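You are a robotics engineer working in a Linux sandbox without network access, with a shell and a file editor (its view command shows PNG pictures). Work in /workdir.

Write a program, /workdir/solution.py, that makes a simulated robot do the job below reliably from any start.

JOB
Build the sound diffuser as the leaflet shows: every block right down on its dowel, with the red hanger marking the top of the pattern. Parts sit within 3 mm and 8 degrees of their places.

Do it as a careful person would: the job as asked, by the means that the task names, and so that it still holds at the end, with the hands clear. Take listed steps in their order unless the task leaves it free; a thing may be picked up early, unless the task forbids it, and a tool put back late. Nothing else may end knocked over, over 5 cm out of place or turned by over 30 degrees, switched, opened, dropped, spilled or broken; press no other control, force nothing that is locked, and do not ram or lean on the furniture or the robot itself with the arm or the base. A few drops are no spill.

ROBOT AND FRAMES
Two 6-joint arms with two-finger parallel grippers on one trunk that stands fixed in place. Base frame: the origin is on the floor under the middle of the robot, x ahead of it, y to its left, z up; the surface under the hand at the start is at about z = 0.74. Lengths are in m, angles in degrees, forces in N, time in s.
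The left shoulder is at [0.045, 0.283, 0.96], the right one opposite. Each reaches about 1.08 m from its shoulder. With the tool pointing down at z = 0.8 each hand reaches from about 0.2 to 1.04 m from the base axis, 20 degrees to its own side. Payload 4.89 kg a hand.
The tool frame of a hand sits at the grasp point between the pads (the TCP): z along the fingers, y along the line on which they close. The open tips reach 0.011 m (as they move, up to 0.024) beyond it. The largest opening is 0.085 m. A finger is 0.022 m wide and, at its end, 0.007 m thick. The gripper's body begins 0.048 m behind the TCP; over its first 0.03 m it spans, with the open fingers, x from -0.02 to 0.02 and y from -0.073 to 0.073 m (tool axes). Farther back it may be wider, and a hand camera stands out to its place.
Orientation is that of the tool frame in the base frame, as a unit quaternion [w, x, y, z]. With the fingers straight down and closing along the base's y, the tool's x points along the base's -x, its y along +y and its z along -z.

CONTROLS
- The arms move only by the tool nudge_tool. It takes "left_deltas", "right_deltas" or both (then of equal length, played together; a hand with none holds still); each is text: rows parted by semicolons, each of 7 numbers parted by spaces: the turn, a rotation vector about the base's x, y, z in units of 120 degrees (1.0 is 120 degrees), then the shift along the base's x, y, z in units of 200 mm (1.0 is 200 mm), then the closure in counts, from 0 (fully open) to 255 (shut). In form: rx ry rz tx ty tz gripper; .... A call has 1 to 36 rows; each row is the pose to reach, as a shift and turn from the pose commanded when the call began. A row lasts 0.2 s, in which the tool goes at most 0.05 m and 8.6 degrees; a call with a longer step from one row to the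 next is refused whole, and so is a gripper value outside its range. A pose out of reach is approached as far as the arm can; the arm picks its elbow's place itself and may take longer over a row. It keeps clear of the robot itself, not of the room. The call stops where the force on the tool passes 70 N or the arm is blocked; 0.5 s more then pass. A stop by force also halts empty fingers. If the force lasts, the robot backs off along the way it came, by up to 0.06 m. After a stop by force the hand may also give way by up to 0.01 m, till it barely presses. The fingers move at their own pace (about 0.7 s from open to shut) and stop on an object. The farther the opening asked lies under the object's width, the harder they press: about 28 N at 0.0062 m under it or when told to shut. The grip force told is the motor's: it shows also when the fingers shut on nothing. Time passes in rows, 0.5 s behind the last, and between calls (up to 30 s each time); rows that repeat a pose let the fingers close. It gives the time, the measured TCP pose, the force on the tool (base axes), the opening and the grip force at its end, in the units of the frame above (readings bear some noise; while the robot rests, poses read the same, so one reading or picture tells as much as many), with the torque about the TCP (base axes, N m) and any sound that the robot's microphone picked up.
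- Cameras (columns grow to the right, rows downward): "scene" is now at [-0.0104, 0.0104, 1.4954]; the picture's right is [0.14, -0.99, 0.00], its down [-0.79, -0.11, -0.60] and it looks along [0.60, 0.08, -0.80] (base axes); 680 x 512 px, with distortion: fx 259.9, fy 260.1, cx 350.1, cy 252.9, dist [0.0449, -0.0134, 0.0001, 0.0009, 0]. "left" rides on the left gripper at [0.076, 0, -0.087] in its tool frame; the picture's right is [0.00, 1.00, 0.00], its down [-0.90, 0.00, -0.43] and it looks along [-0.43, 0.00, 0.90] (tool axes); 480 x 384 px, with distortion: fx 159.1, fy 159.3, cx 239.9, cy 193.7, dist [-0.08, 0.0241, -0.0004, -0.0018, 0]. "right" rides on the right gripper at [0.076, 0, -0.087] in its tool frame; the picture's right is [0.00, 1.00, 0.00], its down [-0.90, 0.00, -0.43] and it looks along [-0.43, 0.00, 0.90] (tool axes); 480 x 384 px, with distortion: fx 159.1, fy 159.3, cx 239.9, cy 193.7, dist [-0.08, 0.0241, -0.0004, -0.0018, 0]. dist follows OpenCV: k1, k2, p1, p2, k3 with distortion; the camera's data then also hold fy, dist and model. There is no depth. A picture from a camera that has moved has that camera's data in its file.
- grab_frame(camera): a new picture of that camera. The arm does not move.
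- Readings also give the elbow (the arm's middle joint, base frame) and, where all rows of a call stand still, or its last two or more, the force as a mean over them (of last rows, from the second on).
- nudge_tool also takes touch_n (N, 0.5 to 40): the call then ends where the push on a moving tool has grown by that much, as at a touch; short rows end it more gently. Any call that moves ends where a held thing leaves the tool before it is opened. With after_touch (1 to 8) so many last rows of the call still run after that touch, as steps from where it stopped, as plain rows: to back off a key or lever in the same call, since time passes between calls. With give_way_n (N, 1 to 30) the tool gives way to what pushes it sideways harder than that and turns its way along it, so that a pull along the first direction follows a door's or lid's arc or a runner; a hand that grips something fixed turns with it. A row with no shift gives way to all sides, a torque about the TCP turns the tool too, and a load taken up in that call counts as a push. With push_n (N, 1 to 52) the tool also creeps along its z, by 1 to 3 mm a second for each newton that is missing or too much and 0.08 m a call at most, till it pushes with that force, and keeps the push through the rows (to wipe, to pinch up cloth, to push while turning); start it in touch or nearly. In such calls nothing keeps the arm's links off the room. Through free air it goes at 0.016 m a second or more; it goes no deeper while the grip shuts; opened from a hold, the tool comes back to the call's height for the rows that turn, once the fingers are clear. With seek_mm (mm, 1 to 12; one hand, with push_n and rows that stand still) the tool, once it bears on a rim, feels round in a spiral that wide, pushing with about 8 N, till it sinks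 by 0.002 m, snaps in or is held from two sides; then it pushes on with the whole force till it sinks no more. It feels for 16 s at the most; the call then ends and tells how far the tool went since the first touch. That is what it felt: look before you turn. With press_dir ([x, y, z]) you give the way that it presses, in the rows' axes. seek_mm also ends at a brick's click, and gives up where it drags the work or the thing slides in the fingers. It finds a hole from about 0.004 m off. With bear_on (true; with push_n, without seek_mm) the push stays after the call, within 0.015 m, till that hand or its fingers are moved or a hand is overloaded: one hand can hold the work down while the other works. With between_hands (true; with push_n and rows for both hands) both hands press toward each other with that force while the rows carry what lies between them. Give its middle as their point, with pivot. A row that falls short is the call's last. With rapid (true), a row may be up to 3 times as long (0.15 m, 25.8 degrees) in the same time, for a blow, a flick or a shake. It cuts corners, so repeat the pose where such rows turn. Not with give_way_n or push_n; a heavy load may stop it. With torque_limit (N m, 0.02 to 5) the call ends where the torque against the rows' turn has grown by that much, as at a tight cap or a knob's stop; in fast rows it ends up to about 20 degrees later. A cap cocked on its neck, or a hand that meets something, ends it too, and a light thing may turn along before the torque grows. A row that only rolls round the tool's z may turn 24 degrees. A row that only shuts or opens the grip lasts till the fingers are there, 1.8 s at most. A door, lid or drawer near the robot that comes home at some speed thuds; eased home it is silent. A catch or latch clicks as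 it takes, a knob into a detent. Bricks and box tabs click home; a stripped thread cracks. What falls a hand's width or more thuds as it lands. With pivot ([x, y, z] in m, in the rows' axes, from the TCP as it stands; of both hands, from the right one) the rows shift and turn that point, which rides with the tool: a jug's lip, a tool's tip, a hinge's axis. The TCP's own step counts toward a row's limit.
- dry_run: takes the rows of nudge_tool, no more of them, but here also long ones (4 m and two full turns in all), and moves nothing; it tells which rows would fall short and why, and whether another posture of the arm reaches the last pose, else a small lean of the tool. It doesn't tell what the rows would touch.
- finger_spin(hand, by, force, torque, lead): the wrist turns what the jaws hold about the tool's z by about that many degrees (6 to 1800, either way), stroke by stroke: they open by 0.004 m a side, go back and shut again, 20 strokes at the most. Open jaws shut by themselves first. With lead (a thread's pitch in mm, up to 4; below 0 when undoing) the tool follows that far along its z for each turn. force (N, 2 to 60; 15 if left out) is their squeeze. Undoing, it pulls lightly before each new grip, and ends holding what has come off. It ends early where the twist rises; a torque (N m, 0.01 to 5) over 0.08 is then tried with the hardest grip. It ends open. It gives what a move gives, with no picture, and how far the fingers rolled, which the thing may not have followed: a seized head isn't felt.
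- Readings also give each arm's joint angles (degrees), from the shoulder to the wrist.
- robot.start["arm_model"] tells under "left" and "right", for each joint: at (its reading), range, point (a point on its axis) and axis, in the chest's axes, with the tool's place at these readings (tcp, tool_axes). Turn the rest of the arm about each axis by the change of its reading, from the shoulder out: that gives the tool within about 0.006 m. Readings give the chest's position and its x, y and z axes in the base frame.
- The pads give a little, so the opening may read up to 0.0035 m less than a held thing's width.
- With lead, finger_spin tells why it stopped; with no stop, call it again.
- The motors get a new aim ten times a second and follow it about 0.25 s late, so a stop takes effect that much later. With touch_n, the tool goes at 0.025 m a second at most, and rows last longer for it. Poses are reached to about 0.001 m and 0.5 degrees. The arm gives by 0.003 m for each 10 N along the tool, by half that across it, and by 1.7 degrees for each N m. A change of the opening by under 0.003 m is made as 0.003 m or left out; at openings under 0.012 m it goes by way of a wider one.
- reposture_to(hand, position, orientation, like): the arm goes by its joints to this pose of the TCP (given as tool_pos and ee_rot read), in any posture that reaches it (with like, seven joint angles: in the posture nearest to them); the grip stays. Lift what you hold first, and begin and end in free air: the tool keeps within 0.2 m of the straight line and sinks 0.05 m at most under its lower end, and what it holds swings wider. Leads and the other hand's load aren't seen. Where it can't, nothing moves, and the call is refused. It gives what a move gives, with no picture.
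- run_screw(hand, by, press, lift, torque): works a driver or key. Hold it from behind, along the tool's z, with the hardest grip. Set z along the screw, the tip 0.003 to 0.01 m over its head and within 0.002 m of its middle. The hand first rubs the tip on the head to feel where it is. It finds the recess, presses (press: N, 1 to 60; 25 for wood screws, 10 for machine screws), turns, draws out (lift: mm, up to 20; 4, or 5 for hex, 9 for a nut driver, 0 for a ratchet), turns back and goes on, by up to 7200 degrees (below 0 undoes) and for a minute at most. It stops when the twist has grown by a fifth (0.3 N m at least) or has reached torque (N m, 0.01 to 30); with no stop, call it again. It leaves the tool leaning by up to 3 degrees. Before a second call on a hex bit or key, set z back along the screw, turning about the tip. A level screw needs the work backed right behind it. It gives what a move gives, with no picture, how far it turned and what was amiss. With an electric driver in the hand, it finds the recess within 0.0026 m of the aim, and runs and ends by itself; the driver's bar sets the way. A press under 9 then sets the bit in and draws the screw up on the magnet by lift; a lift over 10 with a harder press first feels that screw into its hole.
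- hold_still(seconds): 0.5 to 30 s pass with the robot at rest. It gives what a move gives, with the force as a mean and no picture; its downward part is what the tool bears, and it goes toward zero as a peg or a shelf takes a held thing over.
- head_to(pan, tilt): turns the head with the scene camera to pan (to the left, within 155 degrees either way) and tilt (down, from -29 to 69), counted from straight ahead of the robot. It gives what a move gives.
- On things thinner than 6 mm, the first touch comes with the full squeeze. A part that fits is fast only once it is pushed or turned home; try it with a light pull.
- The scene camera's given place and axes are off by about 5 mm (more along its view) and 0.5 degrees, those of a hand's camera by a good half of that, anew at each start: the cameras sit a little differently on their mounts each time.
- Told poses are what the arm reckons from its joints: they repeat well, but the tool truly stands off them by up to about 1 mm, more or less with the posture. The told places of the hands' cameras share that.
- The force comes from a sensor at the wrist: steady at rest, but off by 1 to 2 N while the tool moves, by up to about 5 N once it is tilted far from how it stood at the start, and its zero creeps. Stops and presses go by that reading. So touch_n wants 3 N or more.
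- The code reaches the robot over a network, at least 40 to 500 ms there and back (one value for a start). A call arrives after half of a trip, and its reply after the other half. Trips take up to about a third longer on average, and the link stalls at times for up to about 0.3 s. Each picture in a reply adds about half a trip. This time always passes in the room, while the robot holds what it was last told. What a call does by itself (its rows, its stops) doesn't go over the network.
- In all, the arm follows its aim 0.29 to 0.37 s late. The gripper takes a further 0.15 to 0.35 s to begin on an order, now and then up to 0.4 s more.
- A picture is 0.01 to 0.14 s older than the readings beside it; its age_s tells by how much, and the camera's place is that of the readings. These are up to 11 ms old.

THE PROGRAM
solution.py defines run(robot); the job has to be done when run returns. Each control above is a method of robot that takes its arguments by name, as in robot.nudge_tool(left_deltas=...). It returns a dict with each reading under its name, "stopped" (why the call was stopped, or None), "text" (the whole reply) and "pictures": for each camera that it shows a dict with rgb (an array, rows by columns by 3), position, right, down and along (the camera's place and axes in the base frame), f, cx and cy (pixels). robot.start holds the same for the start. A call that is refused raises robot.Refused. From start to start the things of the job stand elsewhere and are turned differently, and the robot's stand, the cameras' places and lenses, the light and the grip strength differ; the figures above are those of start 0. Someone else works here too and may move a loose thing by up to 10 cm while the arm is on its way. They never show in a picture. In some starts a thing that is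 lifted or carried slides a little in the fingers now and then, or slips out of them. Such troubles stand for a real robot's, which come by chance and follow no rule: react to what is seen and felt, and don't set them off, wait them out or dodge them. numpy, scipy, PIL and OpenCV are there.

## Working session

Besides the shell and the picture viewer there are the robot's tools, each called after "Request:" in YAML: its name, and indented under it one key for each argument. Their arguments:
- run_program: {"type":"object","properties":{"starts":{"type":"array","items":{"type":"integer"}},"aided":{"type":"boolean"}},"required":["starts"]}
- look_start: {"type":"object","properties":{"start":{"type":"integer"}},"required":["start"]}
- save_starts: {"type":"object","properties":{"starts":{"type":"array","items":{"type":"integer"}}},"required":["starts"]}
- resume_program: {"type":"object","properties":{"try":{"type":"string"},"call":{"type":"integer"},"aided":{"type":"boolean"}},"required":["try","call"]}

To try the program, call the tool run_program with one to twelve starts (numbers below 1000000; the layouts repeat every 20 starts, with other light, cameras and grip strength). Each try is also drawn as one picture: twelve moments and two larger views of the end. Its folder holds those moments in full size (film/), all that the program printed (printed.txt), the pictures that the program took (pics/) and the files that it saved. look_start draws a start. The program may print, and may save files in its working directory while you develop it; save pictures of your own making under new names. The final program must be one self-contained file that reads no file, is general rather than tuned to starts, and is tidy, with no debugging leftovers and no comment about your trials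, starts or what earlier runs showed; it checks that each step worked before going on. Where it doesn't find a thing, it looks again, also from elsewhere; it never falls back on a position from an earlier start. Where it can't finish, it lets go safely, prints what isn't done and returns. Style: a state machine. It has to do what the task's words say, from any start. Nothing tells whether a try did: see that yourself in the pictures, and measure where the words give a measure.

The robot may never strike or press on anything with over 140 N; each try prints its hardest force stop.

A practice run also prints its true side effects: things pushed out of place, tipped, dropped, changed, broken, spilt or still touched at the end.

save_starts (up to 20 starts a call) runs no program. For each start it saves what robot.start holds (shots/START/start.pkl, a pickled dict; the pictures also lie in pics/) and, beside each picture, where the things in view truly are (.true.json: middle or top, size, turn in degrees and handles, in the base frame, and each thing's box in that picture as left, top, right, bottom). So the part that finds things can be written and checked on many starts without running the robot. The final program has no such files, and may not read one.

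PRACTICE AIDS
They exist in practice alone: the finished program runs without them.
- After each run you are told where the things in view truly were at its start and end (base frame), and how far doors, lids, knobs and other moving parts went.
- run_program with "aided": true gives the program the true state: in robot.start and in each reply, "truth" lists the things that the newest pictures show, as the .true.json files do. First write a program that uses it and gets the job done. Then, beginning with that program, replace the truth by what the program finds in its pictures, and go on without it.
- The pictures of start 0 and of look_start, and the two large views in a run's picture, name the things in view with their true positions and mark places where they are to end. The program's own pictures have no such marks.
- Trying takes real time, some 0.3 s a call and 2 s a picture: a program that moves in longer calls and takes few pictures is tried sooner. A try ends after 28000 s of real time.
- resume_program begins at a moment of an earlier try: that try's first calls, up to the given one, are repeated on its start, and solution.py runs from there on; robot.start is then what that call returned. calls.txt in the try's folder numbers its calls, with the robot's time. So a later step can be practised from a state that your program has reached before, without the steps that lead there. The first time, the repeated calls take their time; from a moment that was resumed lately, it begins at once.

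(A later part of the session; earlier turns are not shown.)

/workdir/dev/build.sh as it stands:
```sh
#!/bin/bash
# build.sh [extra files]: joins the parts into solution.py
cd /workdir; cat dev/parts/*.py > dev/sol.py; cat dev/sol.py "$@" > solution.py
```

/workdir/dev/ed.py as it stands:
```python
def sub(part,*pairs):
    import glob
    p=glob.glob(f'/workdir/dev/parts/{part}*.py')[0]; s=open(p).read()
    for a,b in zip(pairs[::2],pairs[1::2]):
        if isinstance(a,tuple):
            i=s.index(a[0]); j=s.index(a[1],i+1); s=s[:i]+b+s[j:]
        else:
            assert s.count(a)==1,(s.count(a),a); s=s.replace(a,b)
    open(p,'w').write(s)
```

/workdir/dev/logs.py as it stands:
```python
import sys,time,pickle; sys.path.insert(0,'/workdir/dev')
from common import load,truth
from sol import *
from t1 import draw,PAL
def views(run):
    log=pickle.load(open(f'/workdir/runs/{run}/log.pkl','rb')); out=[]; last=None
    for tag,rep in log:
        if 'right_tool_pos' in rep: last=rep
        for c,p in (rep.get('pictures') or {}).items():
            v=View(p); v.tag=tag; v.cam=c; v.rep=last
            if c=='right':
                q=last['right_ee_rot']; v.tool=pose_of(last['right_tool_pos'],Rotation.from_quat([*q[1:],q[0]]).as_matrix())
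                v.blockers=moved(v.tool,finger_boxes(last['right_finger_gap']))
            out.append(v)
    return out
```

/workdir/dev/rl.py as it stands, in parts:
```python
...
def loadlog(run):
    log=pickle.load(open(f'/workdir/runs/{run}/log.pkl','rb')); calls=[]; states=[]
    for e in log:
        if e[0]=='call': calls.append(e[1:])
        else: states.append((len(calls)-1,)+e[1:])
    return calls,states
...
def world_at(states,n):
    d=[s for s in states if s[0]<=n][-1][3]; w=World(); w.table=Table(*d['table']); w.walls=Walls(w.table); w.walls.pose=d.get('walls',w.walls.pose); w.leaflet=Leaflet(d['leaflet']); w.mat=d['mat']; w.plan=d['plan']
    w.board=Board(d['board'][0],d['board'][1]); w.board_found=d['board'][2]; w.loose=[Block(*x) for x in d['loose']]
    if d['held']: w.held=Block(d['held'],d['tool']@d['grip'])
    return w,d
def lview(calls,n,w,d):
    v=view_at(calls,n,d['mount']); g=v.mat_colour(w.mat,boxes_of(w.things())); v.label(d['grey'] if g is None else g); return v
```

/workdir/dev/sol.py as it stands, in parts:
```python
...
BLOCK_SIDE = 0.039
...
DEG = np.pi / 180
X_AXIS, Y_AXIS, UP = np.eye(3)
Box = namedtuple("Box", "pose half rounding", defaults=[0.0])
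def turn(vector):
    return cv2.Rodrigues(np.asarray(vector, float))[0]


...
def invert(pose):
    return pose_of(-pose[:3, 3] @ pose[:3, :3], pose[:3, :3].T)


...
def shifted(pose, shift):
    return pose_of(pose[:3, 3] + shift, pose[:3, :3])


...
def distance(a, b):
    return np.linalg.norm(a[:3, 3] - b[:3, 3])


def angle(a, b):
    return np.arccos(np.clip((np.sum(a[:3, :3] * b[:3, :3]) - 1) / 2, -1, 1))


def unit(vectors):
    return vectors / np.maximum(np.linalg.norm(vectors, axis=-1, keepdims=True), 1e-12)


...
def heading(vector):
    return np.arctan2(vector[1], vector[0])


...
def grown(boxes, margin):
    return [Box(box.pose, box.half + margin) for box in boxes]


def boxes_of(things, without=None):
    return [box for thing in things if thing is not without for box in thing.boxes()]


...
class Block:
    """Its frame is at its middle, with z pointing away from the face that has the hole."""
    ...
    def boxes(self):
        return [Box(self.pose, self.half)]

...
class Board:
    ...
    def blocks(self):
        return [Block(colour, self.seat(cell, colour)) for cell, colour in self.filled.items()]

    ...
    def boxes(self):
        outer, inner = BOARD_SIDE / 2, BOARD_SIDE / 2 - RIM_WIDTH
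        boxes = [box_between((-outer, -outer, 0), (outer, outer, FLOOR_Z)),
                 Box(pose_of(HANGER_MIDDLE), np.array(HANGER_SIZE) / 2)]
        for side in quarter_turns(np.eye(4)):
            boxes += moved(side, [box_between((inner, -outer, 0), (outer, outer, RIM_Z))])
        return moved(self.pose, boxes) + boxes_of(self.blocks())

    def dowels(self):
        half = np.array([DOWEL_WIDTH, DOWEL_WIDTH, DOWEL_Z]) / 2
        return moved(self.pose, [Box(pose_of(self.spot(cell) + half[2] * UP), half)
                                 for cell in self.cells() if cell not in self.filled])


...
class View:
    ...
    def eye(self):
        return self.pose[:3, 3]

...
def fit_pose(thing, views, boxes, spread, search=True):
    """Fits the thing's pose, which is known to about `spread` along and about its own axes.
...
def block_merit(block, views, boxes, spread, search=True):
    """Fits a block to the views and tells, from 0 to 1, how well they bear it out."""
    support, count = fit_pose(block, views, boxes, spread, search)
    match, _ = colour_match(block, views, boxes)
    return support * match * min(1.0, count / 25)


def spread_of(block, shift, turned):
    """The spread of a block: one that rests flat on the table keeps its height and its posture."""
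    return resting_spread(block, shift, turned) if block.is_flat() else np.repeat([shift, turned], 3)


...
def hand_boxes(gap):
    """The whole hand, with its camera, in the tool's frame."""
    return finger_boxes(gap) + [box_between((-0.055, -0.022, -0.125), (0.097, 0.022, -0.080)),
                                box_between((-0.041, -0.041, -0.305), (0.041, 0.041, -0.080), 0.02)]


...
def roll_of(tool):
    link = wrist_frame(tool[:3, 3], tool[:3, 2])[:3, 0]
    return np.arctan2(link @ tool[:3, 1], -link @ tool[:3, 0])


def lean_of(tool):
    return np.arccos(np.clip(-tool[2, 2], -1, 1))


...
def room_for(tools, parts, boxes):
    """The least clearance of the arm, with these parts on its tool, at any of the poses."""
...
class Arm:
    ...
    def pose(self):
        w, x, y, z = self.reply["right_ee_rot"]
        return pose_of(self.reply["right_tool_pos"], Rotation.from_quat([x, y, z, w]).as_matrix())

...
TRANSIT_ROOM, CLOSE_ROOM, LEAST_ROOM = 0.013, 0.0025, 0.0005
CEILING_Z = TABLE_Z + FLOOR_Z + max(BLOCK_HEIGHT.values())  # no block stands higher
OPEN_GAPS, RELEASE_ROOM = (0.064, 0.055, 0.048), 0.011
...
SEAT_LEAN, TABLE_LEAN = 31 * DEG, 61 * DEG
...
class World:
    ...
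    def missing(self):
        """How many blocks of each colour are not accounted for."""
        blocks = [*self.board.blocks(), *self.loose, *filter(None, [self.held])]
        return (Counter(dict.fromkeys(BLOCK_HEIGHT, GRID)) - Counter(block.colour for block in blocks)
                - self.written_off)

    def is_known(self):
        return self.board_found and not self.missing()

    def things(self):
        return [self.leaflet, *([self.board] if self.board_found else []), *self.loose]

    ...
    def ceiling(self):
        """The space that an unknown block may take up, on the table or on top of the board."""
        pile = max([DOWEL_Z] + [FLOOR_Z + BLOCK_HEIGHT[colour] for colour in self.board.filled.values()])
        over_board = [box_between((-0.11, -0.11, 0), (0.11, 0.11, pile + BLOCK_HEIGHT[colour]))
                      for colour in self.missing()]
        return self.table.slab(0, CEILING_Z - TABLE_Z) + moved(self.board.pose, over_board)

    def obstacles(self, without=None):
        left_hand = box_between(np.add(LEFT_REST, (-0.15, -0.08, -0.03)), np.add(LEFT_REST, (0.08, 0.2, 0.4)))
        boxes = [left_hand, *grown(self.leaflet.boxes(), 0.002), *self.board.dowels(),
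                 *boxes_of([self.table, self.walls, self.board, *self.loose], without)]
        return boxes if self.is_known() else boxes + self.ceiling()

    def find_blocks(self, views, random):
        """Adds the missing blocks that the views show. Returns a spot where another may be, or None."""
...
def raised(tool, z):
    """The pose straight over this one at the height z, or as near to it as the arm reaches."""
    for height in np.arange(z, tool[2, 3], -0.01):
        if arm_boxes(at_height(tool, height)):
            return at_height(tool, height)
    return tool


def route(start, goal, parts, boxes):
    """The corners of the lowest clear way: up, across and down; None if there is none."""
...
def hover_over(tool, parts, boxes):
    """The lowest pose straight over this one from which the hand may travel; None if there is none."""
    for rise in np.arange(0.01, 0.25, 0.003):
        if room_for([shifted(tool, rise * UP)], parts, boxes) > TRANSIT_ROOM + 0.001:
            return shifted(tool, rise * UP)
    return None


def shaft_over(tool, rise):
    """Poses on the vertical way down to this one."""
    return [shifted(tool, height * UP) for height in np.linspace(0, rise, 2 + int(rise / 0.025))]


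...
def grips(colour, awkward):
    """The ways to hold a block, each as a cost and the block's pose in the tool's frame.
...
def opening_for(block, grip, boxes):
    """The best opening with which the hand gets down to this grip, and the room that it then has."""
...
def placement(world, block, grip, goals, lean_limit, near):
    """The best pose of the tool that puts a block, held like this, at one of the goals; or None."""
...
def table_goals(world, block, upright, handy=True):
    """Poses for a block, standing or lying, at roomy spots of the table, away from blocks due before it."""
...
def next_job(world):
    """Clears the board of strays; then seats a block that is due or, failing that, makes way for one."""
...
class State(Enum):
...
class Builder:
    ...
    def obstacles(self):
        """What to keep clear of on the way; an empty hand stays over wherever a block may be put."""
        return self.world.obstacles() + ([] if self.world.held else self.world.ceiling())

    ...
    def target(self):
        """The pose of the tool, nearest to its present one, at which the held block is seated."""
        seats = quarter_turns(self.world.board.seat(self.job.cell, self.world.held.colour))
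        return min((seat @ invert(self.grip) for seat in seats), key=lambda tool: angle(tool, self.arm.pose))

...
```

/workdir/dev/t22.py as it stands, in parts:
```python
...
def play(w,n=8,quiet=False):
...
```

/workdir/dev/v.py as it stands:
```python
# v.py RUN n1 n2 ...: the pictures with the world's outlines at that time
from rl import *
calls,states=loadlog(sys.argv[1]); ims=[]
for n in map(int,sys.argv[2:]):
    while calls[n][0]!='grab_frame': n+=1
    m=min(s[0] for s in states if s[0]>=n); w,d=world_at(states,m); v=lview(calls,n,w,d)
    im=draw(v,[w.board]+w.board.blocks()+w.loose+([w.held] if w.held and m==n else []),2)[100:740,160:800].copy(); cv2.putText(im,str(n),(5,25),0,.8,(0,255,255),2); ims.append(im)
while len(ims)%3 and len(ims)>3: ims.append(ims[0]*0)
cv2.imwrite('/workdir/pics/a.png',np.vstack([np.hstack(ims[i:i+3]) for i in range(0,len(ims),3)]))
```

View /workdir/pics/a.png

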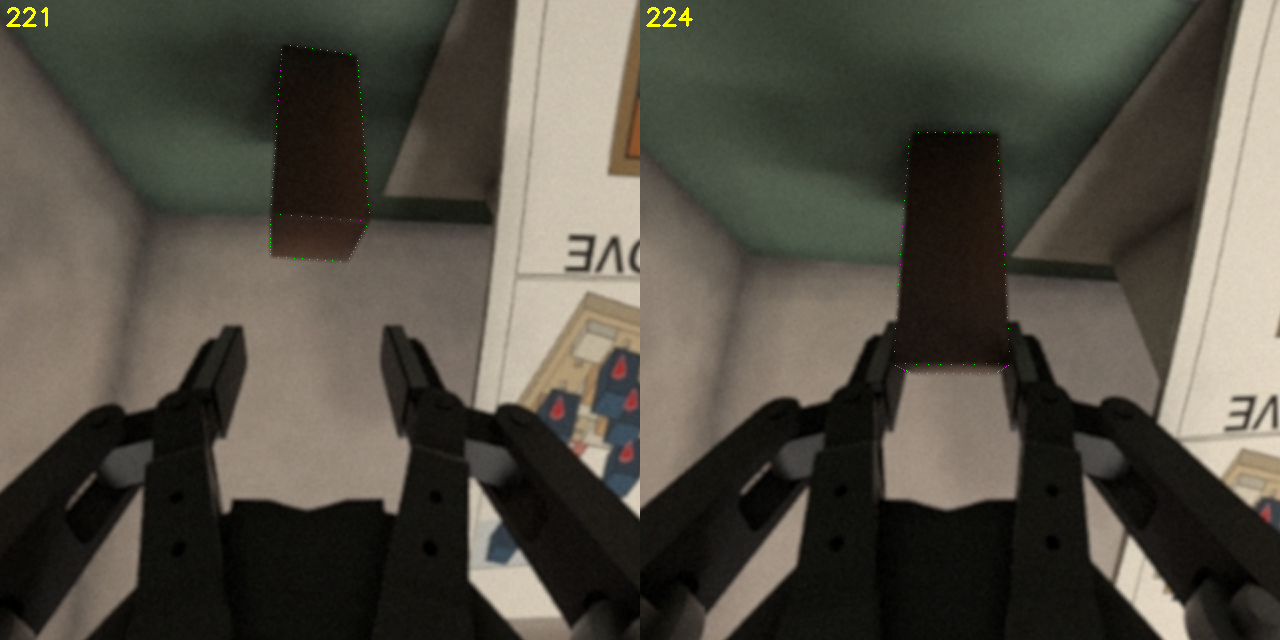

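```bash
cd /workdir/dev; cat > t25.py <<'E'
from rl import *
import os
def opts(w,v,tool,grip):
    block=w.held; boxes=boxes_of(w.things()); expected=tool@grip; across=np.abs(grip[1,:3])>.99; out=[]
    options=[(0,.0004,.15*DEG,0),(0,.006,8*DEG,.12)]+[(s,.001,.3*DEG,.06) for s in np.arange(-.018,.0121,.002)]
    for slide,shift,turned,h in options:
        block.pose=shifted(expected,slide*UP); spread=np.r_[np.where(across,.0003,shift),np.where(across|~across.any(),turned,.15*DEG)]
        s,c=fit_pose(block,[v],boxes,spread,search=turned>DEG); out.append((s,c,(block.pose-expected)[:3,3]*1e3,angle(block.pose,expected)/DEG))
    return out
for run in sorted(r for r in os.listdir('/workdir/runs') if r.startswith('012')):
    calls,states=loadlog(run)
    for i,s in enumerate(states):
        if s[1] in('CARRY','INSERT') and s[3]['held'] and calls[s[0]][0]=='grab_frame':
            w,d=world_at(states,s[0]); g=states[i-1][3]['grip']; v=lview(calls,s[0],w,d); o=opts(w,v,v.tool,g)
            k=2+np.argmax([x[0] for x in o[2:]])
            if o[0][0]<.6 or o[1][0]-.1>o[0][0] or o[k][0]-.05>o[0][0]:
                print(run[4:],s[0],s[1],d['held'],'same %.2f n%d'%o[0][:2],'| swivel %.2f n%d'%o[1][:2],o[1][2].round(1),'%.0f'%o[1][3],'| slide %.2f n%d'%o[k][:2],o[k][2].round(1))
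E
python t25.py; python v.py 012_start27 42 44 236
```

```text
start23 52 CARRY white same 0.89 n57 | swivel 0.98 n57 [0.4 0.1 0.1] 2 | slide 0.96 n57 [ 0.5  0.1 -0.5]
start23 55 INSERT white same 0.84 n45 | swivel 0.91 n45 [-0.2  0.4  1.2] 1 | slide 0.91 n45 [-0.5  0.7  1.5]
start23 65 CARRY white same 0.28 n53 | swivel 0.84 n57 [-0.8  0.8 -5.1] 1 | slide 0.84 n57 [-0.3  0.4 -6.3]
start23 68 INSERT white same 0.81 n57 | swivel 0.96 n57 [-0.4  0.5  1.6] 1 | slide 0.91 n57 [-0.4  0.5  1.6]
start23 104 CARRY orange same 0.50 n54 | swivel 0.97 n63 [-0.1  0.7 -2.7] 0 | slide 0.95 n63 [-0.   0.6 -3.1]
start23 137 CARRY blue same 0.61 n61 | swivel 0.95 n65 [-0.2  0.5 -5.4] 0 | slide 0.95 n65 [ 0.1  0.7 -6.3]
start24 68 INSERT white same 0.80 n40 | swivel 0.74 n42 [-1.6 -1.7  2.9] 1 | slide 0.87 n38 [ 0.  -0.5  0.4]
start24 141 CARRY blue same 0.62 n60 | swivel 0.97 n60 [ 0.4 -0.8 -4.2] 0 | slide 0.98 n60 [ 0.4 -0.8 -4.2]
start24 154 CARRY blue same 0.83 n65 | swivel 0.83 n65 [ 0.6 -0.4  0.2] 0 | slide 0.91 n65 [ 0.3 -0.8  0.8]
start24 251 INSERT brown same 0.69 n67 | swivel 0.72 n58 [-1.9 -2.2  1.5] 1 | slide 0.77 n65 [-0.3 -1.   0.5]
start26 57 CARRY white same 0.53 n49 | swivel 0.52 n48 [-0.3 -0.6  0.6] 1 | slide 0.58 n45 [ 0.6  0.1 -1.8]
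start26 60 INSERT white same 0.55 n49 | swivel 0.56 n48 [-0.2 -0.4  0.4] 1 | slide 0.61 n49 [-0.6 -0.8  1.1]
start26 86 INSERT orange same 0.52 n58 | swivel 0.52 n58 [ 0.2 -0.3  0.5] 0 | slide 0.61 n49 [ 1.4  0.3 -1.5]
start26 225 INSERT brown same 0.78 n65 | swivel 0.75 n65 [-2.8 -2.9  2.5] 2 | slide 0.91 n65 [ 0.7 -0.4 -0.5]
start26 239 INSERT brown same 0.28 n71 | swivel 0.62 n72 [-3.2 -3.3  2.7] 1 | slide 0.60 n73 [ 0.1 -0.6  1.5]
start27 42 INSERT white same 0.62 n52 | swivel 0.75 n53 [-2.1 -2.3  7.2] 2 | slide 0.69 n52 [-0.1  0.3  1. ]
start27 44 CARRY white same 0.62 n50 | swivel 0.91 n45 [ 1.5  2.2 -6.5] 2 | slide 0.67 n49 [ 0.4  0.4 -1.9]
start27 47 INSERT white same 0.75 n48 | swivel 0.73 n48 [-0.1  0.3  0.1] 0 | slide 0.85 n47 [ 0.1  0.7 -0.5]
start27 80 INSERT white same 0.74 n35 | swivel 0.92 n36 [-0.8 -0.3  0.9] 1 | slide 0.91 n35 [-0.7 -0.2  0.7]
start27 93 INSERT orange same 0.60 n53 | swivel 0.97 n58 [-0.6  0.3  2.6] 0 | slide 0.97 n59 [-0.5  0.4  2.5]
start27 106 INSERT orange same 0.62 n60 | swivel 0.89 n56 [-0.9  0.3  1.5] 0 | slide 0.75 n55 [-1.3 -0.8  3.8]
start27 129 CARRY orange same 0.90 n58 | swivel 0.93 n58 [-0.8  0.   0.9] 1 | slide 0.95 n58 [-0.8  0.   0.9]
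start27 132 INSERT orange same 0.57 n51 | swivel 0.88 n52 [-0.8 -0.1  3.1] 0 | slide 0.90 n52 [-0.6  0.   2.9]
start27 142 CARRY blue same 0.80 n56 | swivel 0.79 n52 [-2.2 -1.9  2.3] 2 | slide 1.00 n60 [-0.4  0.8 -0.3]
start27 158 INSERT blue same 0.40 n58 | swivel 0.98 n48 [-1.  -0.2  2.7] 0 | slide 0.98 n48 [-0.9 -0.1  3.2]
start27 171 INSERT blue same 0.75 n53 | swivel 0.80 n54 [-1.2 -0.8  2.7] 1 | slide 0.92 n53 [-0.3  0.5  1.4]
start27 184 INSERT blue same 0.81 n59 | swivel 0.93 n57 [-1.2 -0.5  2. ] 0 | slide 0.93 n57 [-1.  -0.2  1.8]
start27 236 INSERT brown same 0.52 n73 | swivel 0.61 n82 [-2.  -1.9  3.5] 1 | slide 0.68 n79 [-1.4 -1.4 -3. ]
start27 238 CARRY brown same 0.55 n75 | swivel 0.84 n80 [0.5 1.8 4.7] 0 | slide 0.68 n78 [-0.2  0.7  5. ]
start28 86 INSERT orange same 0.75 n63 | swivel 0.79 n63 [ 0.   0.7 -0.3] 0 | slide 0.87 n63 [ 0.3  0.9 -1. ]
start28 99 INSERT orange same 0.83 n63 | swivel 0.86 n63 [-0.3  0.3 -0.4] 0 | slide 0.89 n63 [-0.2  0.4 -0.7]
start28 164 INSERT blue same 0.60 n53 | swivel 0.72 n58 [-1.2 -1.   0.3] 2 | slide 0.66 n50 [-0.5 -0.3  1.8]
start28 177 INSERT blue same 0.68 n71 | swivel 0.74 n69 [-1.7 -1.4  1.6] 1 | slide 0.74 n69 [-0.6 -0.   0.5]
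start29 24 CARRY white same 0.85 n55 | swivel 0.93 n55 [-0.2 -0.8  0.3] 1 | slide 0.91 n55 [-0.2 -0.7  0.2]
start29 221 CARRY brown same 0.77 n81 | swivel 0.90 n82 [-0.3 -0.8  0.7] 1 | slide 0.81 n79 [-0.  -0.5  1.7]
start29 231 INSERT brown same 0.72 n75 | swivel 0.85 n75 [-1.2 -1.8  1. ] 1 | slide 0.79 n76 [-0.4 -1.   1.2]
```

View /workdir/pics/a.png

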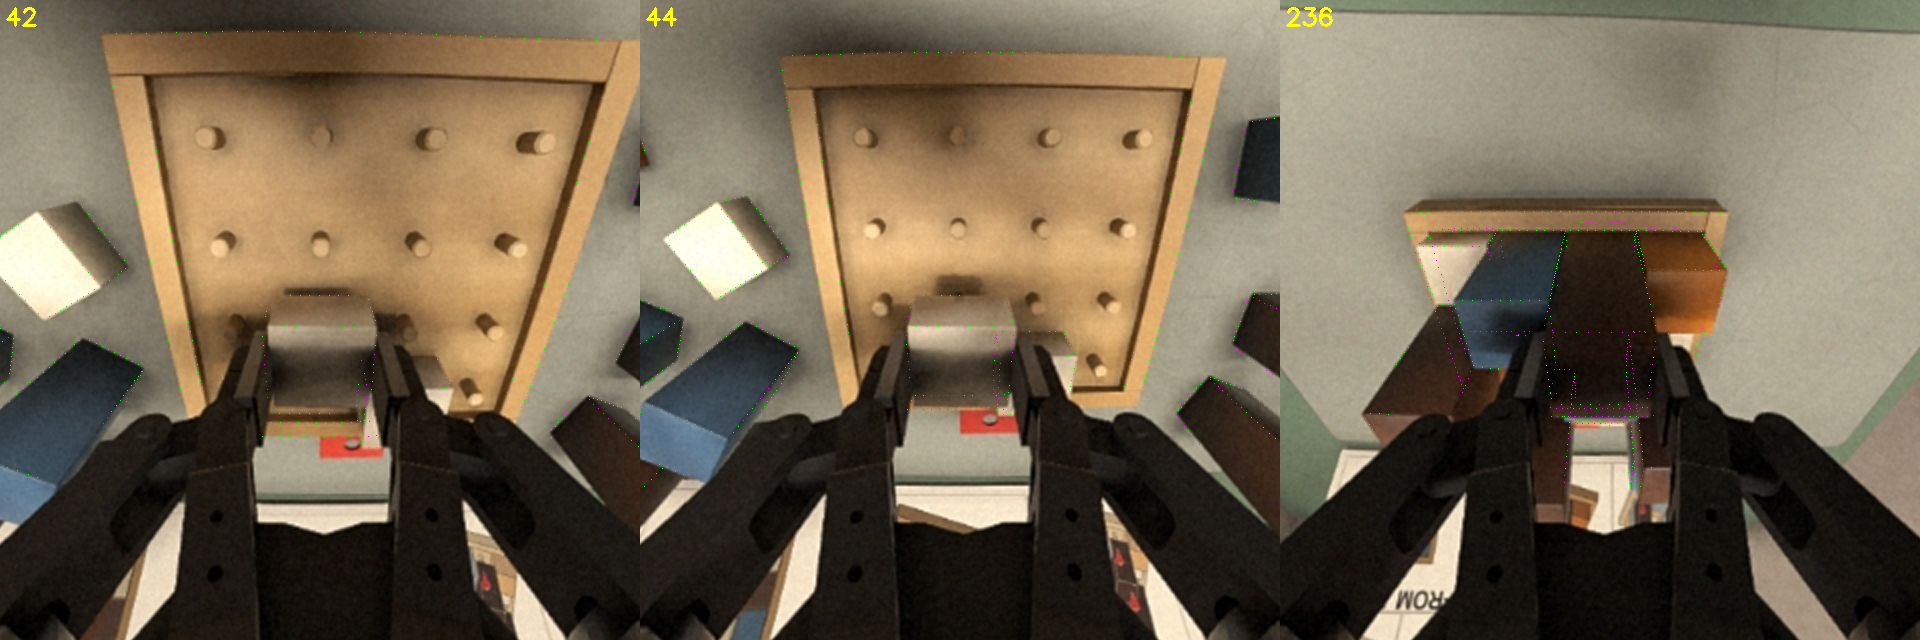

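```bash
cd /workdir/dev; cat > t26.py <<'E'
from rl import *
calls,states=loadlog('012_start28')
w,d=world_at(states,221); b=w.loose[0]; print(b.pose[:3,3],heading(b.pose[:3,0])/DEG%90, 'wall shift',(invert(w.table.pose)@w.walls.pose)[:2,3])
rows=[]
for cost,g in grips('brown',True):
    t=b.pose@invert(g)
    if lean_of(t)<TABLE_LEAN and abs(t[2,1])<.75:
        sh=shaft_over(t,max(CEILING_Z+.05-t[2,3],.05)); H=hand_boxes(.055)
        r=[room_for(sh,H,x)*1e3 for x in (w.walls.boxes(),w.leaflet.boxes(),b.boxes())]
        if min(r)>-3: rows.append((r,cost,lean_of(t)/DEG,heading(t[:3,2])/DEG,roll_of(t)/DEG,t[2,3]*1e3,np.arccos(abs(g[1,:3]).max())/DEG,hover_over(t,H,w.obstacles()+w.ceiling()) is not None))
rows.sort(key=lambda x:-min(x[0][:2]))
for r in rows[:30]: print('wall/leaf/self',np.round(r[0],1),'cost lean head roll z skew hover',np.round(r[1:],1))
E
python t26.py
```

```text
[ 1.03061533 -0.03098673  0.79001293] 40.68087330821757 wall shift [ 0.00525487 -0.02477113]
wall/leaf/self [36.1  4.   8. ] cost lean head roll z skew hover [  0.4  60.   40.7 161.7 844.1   0.    1. ]
wall/leaf/self [36.1  4.   8. ] cost lean head roll z skew hover [  0.4  60.   40.7 -18.3 844.1   0.    1. ]
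wall/leaf/self [39.4  3.4  8. ] cost lean head roll z skew hover [  0.4  52.5  40.7 -21.4 845.    0.    1. ]
wall/leaf/self [39.4  3.4  8. ] cost lean head roll z skew hover [  0.4  52.5  40.7 158.6 845.    0.    1. ]
wall/leaf/self [2.  6.8 3.6] cost lean head roll z skew hover [  0.4  45.   55.7 -39.  844.2  15.    0. ]
wall/leaf/self [2.  6.8 3.6] cost lean head roll z skew hover [  0.4  45.   55.7 141.  844.2  15.    0. ]
wall/leaf/self [2.  5.8 3.6] cost lean head roll z skew hover [  0.4  45.   55.7 -39.  815.2  15.    0. ]
wall/leaf/self [2.  5.8 3.6] cost lean head roll z skew hover [  0.4  45.   55.7 141.  815.2  15.    0. ]
wall/leaf/self [41.   1.1  8. ] cost lean head roll z skew hover [  0.4  45.   40.7 156.2 845.8   0.    1. ]
wall/leaf/self [41.   1.1  8. ] cost lean head roll z skew hover [  0.4  45.   40.7 -23.8 845.8   0.    1. ]
wall/leaf/self [41.2 -0.2  8. ] cost lean head roll z skew hover [  0.4  37.5  40.7 154.4 846.5   0.    1. ]
wall/leaf/self [41.2 -0.2  8. ] cost lean head roll z skew hover [  0.4  37.5  40.7 -25.6 846.5   0.    1. ]
wall/leaf/self [35.1 -0.3  8. ] cost lean head roll z skew hover [  0.2  60.   40.7 161.8 841.1   0.    1. ]
wall/leaf/self [35.1 -0.3  8. ] cost lean head roll z skew hover [  0.2  60.   40.7 -18.2 841.1   0.    1. ]
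wall/leaf/self [38.5 -0.6  8. ] cost lean head roll z skew hover [  0.2  52.5  40.7 158.7 841.3   0.    1. ]
wall/leaf/self [38.5 -0.6  8. ] cost lean head roll z skew hover [  0.2  52.5  40.7 -21.3 841.3   0.    1. ]
wall/leaf/self [40.3 -1.   8. ] cost lean head roll z skew hover [  0.2  45.   40.7 156.3 841.6   0.    1. ]
wall/leaf/self [40.3 -1.   8. ] cost lean head roll z skew hover [  0.2  45.   40.7 -23.7 841.6   0.    1. ]
wall/leaf/self [40.5 -1.3  8. ] cost lean head roll z skew hover [  0.2  37.5  40.7 -25.5 841.7   0.    1. ]
wall/leaf/self [40.5 -1.3  8. ] cost lean head roll z skew hover [  0.2  37.5  40.7 154.5 841.7   0.    1. ]
wall/leaf/self [38.5 -2.   8. ] cost lean head roll z skew hover [  0.   45.   40.7 156.6 844.2   0.    1. ]
wall/leaf/self [38.5 -2.   8. ] cost lean head roll z skew hover [  0.   45.   40.7 -23.4 844.2   0.    1. ]
wall/leaf/self [36.9 -2.3  8. ] cost lean head roll z skew hover [  0.   52.5  40.7 159.  842.8   0.    1. ]
wall/leaf/self [36.9 -2.3  8. ] cost lean head roll z skew hover [  0.   52.5  40.7 -21.  842.8   0.    1. ]
```

```bash
cd /workdir/dev; python - <<'E'
from ed import sub
sub('5','''    for yaw, tilt in itertools.product(range(0, 360, 15), np.arange(-180, 180, 7.5) * DEG):
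        rotation = turn(yaw * DEG * UP) @ turn((np.pi + tilt) * Y_AXIS)
''','''    for side, skew, tilt in itertools.product(range(0, 360, 90), (-30, -15, -7, 0, 7, 15, 30, 45),
                                              np.arange(-180, 180, 7.5) * DEG):
        rotation = turn((side + skew) * DEG * UP) @ turn((np.pi + tilt) * Y_AXIS)
''',
('''        skew = 0.8 * abs(np.sin(2 * yaw * DEG))''','    for yaw, side, back'),'''        cost = 0.8 * abs(np.sin(2 * skew * DEG))
        ways += [(cost, near_end / 3, rotation)] if flat > 0.45 else []
        ways += [(cost, near_end, rotation)] if steep > 0.55 else []
        if abs(skew) < 10:
            surface = top * end * (steep > 0.2) - BLOCK_SIDE / 2 * unit(along * (1, 1, 0)) * (flat > 0.2)
            deep, shallow = (0.013, 0.007) if min(steep, flat) > 0.2 else (0.010, 0.002)
            ways += [(cost + 0.2, surface + deep * along, rotation),
                     (cost + 0.4, surface + shallow * along, rotation)]
''',
'''        boxes = [left_hand, *grown(self.leaflet.boxes(), 0.002), *self.board.dowels(),
                 *boxes_of([self.table, self.walls, self.board, *self.loose], without)]''',
'''        boxes = [left_hand, *grown(self.leaflet.boxes(), 0.002), *grown(self.walls.boxes(), 0.005),
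                 *self.board.dowels(), *boxes_of([self.table, self.board, *self.loose], without)]''',
'''    """The corners of the lowest clear way: up, across and down; None if there is none."""
    if room_for([goal], parts, boxes) < TRANSIT_ROOM:
        return None
''','''    """The corners of the lowest clear way: up, across and down; None if there is none.

    To anything that the arm can't rise clear of, the way comes no closer than the arm is now.
    """
    if room_for([goal], parts, boxes) < TRANSIT_ROOM:
        return None
    top = [raised(start, TOP_Z)]
    if room_for(top, parts, boxes) < TRANSIT_ROOM:
        boxes = [Box(box.pose, box.half - max(TRANSIT_ROOM + 0.001 - room_for(top, parts, [box]), 0))
                 for box in boxes]
''',
'goal[2, 3]), 1.12, 0.02','goal[2, 3]), TOP_Z, 0.02',
'''OPEN_GAPS, RELEASE_ROOM''','''TOP_Z = 1.12
OPEN_GAPS, RELEASE_ROOM''')
sub('6','''            if support - handicap > best[0]:
                best = support - handicap, block.pose
''','''            merit = support - handicap - 8 * distance(block.pose, expected)
            if merit > best[0]:
                best = merit, block.pose
''',
'''        return (self.arm.pose - self.target())[:3, 3]
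''','''        return np.maximum((self.arm.pose - self.target())[:3, 3], (-np.inf, -np.inf, 0))
''',
'''        if gap is None:
            return State.CHOOSE
''','''        if gap is None or hover_over(block.pose @ invert(grip), hand_boxes(gap), self.obstacles()) is None:
            return State.CHOOSE
''')
E
./build.sh dev/rec.py; python t26.py | head -12; python - <<'E'
from t22 import *
calls,states=loadlog('012_start28')
w,d=world_at(states,221); t0=time.time(); j=next_job(w); print(time.time()-t0, j.gap, opening_for(j.block,j.grip,w.obstacles(j.block)),lean_of(j.block.pose@invert(j.grip))/DEG, np.arccos(abs(j.grip[1,:3]).max())/DEG)
print(play(w))
w,d=world_at(states,224); b=w.held; g=d['grip']; t=d['tool']; parts=hand_boxes(.039)+[Box(g,b.half)]
p=placement(w,b,g,table_goals(w,b,True),TABLE_LEAN,t); h=hover_over(p,parts,w.obstacles()); t0=time.time(); r=route(t,h,parts,w.obstacles()); print(time.time()-t0, r and [x[:3,3].round(3) for x in r])
E
```

```text
[ 1.03061533 -0.03098673  0.79001293] 40.68087330821757 wall shift [ 0.00525487 -0.02477113]
wall/leaf/self [14.   9.7  5.8] cost lean head roll z skew hover [  0.6  60.   47.7 155.7 844.1   7.    0. ]
wall/leaf/self [14.   9.7  5.8] cost lean head roll z skew hover [  0.6  60.   47.7 -24.3 844.1   7.    0. ]
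wall/leaf/self [19.   7.6  5.8] cost lean head roll z skew hover [  0.6  52.5  47.7 151.9 845.    7.    1. ]
wall/leaf/self [19.   7.6  5.8] cost lean head roll z skew hover [  0.6  52.5  47.7 -28.1 845.    7.    1. ]
wall/leaf/self [22.5  7.   5.8] cost lean head roll z skew hover [  0.6  45.   47.7 149.1 845.8   7.    1. ]
wall/leaf/self [22.5  7.   5.8] cost lean head roll z skew hover [  0.6  45.   47.7 -30.9 845.8   7.    1. ]
wall/leaf/self [13.5  5.2  5.8] cost lean head roll z skew hover [  0.4  60.   47.7 -24.1 841.1   7.    0. ]
wall/leaf/self [13.5  5.2  5.8] cost lean head roll z skew hover [  0.4  60.   47.7 155.9 841.1   7.    0. ]
wall/leaf/self [24.7  4.4  5.8] cost lean head roll z skew hover [  0.6  37.5  47.7 147.  846.5   7.    1. ]
wall/leaf/self [24.7  4.4  5.8] cost lean head roll z skew hover [  0.6  37.5  47.7 -33.  846.5   7.    1. ]
wall/leaf/self [18.6  4.2  5.8] cost lean head roll z skew hover [  0.4  52.5  47.7 -27.9 841.3   7.    0. ]
1.3394179344177246 0.048 (0.048, np.float64(0.0022688978465938703)) 45.00549691119452 7.000000000000024
(True, ['br^[ 0.79 -0.16] l45/45', 'seat'], 1.2445669174194336)
0.15201020240783691 [array([ 1.025, -0.04 ,  0.904]), array([ 0.78 , -0.169,  1.054]), array([ 0.78 , -0.169,  0.86 ])]
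```

```bash
cd /workdir/dev; cat > t27.py <<'E'
# replays the finder on the views of a survey
from rl import *
run=sys.argv[1]; calls,states=loadlog(run)
for i,s in enumerate(states):
    if s[1]=='SURVEY' and states[i-1][1]=='RECOVER' and (len(sys.argv)<3 or str(s[0]) in sys.argv[2:]):
        w,d=world_at(states,states[i-1][0]); d=states[i-1][3]; w.held=None; w.loose=[Block(*x) for x in d['loose']]; views=[]; rng=np.random.default_rng(0)
        known=[b.pose[:3,3] for b in w.loose+w.board.blocks()]; print('--',s[0],dict(w.missing()),'lost at',d['tool'][:2,3].round(2))
        for n in range(states[i-1][0],s[0]+1):
            if calls[n][0]!='grab_frame': continue
            v=lview(calls,n,w,d); views=[*views[-3:],v]; t0=time.time(); k=len(w.loose)
            tr=[(np.round(t['centre'],3),t['tilt']) for t in calls[n][2].get('truth',[]) if 'block' in t['name'] and min(np.linalg.norm(t['centre']-p) for p in known)>.01]
            clue=w.find_blocks(views,rng); print(n,'eye',v.eye.round(2),'true',tr,'clue',clue if clue is None else clue.round(2),'new',[(b.pose[:3,3].round(3),round(block_merit(copy(b),views,boxes_of(w.things(),b),spread_of(b,.001,DEG)),2)) for b in w.loose[k:]],'%.1fs'%(time.time()-t0))
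            if w.is_known(): break
E
python t27.py 011_start19 77; python t27.py 011_start18; python v.py 011_start19 58 61 63 65 67 69
```

```text
-- 77 {'white': 1} lost at [ 0.59 -0.06]
58 eye [0.52 0.   0.97] true [(array([ 0.595, -0.031,  0.797]), 0)] clue [ 0.63 -0.04  0.77] new [] 0.2s
61 eye [ 0.68 -0.12  1.02] true [(array([ 0.595, -0.031,  0.797]), 0)] clue [ 0.6  -0.35  0.76] new [] 1.3s
64 eye [ 0.7  -0.25  0.98] true [(array([ 0.595, -0.031,  0.797]), 0)] clue [ 0.62 -0.37  0.76] new [] 1.8s
66 eye [ 0.8  -0.14  1.15] true [(array([ 0.595, -0.031,  0.797]), 0)] clue [0.55 0.38 0.75] new [] 2.4s
68 eye [0.44 0.2  1.16] true [(array([ 0.595, -0.031,  0.797]), 0)] clue [0.52 0.35 0.75] new [] 2.4s
70 eye [0.52 0.4  1.02] true [(array([ 0.595, -0.031,  0.797]), 0)] clue [ 0.46 -0.21  0.76] new [] 2.1s
72 eye [ 0.37 -0.2   0.97] true [(array([ 0.595, -0.031,  0.797]), 0)] clue [ 0.59 -0.04  0.81] new [] 1.3s
74 eye [ 0.69 -0.07  1.01] true [(array([ 0.595, -0.031,  0.797]), 0)] clue None new [(array([ 0.595, -0.03 ,  0.798]), np.float64(0.83))] 1.4s
-- 35 {'white': 1} lost at [0.63 0.06]
32 eye [0.56 0.12 0.98] true [(array([0.615, 0.04 , 0.779]), 90)] clue [0.62 0.04 0.78] new [] 0.2s
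35 eye [ 0.67 -0.04  1.02] true [(array([0.615, 0.04 , 0.779]), 90)] clue [0.61 0.05 0.79] new [] 1.4s
-- 141 {'white': 1} lost at [0.58 0.07]
136 eye [0.51 0.11 1.  ] true [(array([ 0.642, -0.015,  0.772]), 0), (array([0.592, 0.02 , 0.78 ]), 18), (array([0.641, 0.042, 0.772]), 0)] clue [0.46 0.31 0.75] new [] 0.4s
139 eye [0.55 0.24 0.99] true [(array([ 0.642, -0.015,  0.772]), 0), (array([0.592, 0.02 , 0.78 ]), 18), (array([0.641, 0.042, 0.772]), 0)] clue [0.47 0.31 0.76] new [] 1.6s
141 eye [0.53 0.37 1.  ] true [(array([ 0.642, -0.015,  0.772]), 0), (array([0.592, 0.02 , 0.78 ]), 18), (array([0.641, 0.042, 0.772]), 0)] clue [0.56 0.4  0.76] new [(array([0.305, 0.058, 0.752]), np.float64(0.44))] 2.2s
-- 237 {'white': 1} lost at [ 0.65 -0.15]
234 eye [ 0.53 -0.12  0.96] true [(array([ 0.642, -0.015,  0.772]), 0), (array([ 0.611, -0.071,  0.772]), 0), (array([0.641, 0.042, 0.772]), 0)] clue [ 0.61 -0.07  0.77] new [] 0.2s
237 eye [ 0.68 -0.13  1.  ] true [(array([ 0.642, -0.015,  0.772]), 0), (array([ 0.611, -0.071,  0.772]), 0), (array([0.641, 0.042, 0.772]), 0)] clue [0.26 0.1  0.75] new [(array([ 0.612, -0.07 ,  0.772]), np.float64(0.82))] 1.3s
```

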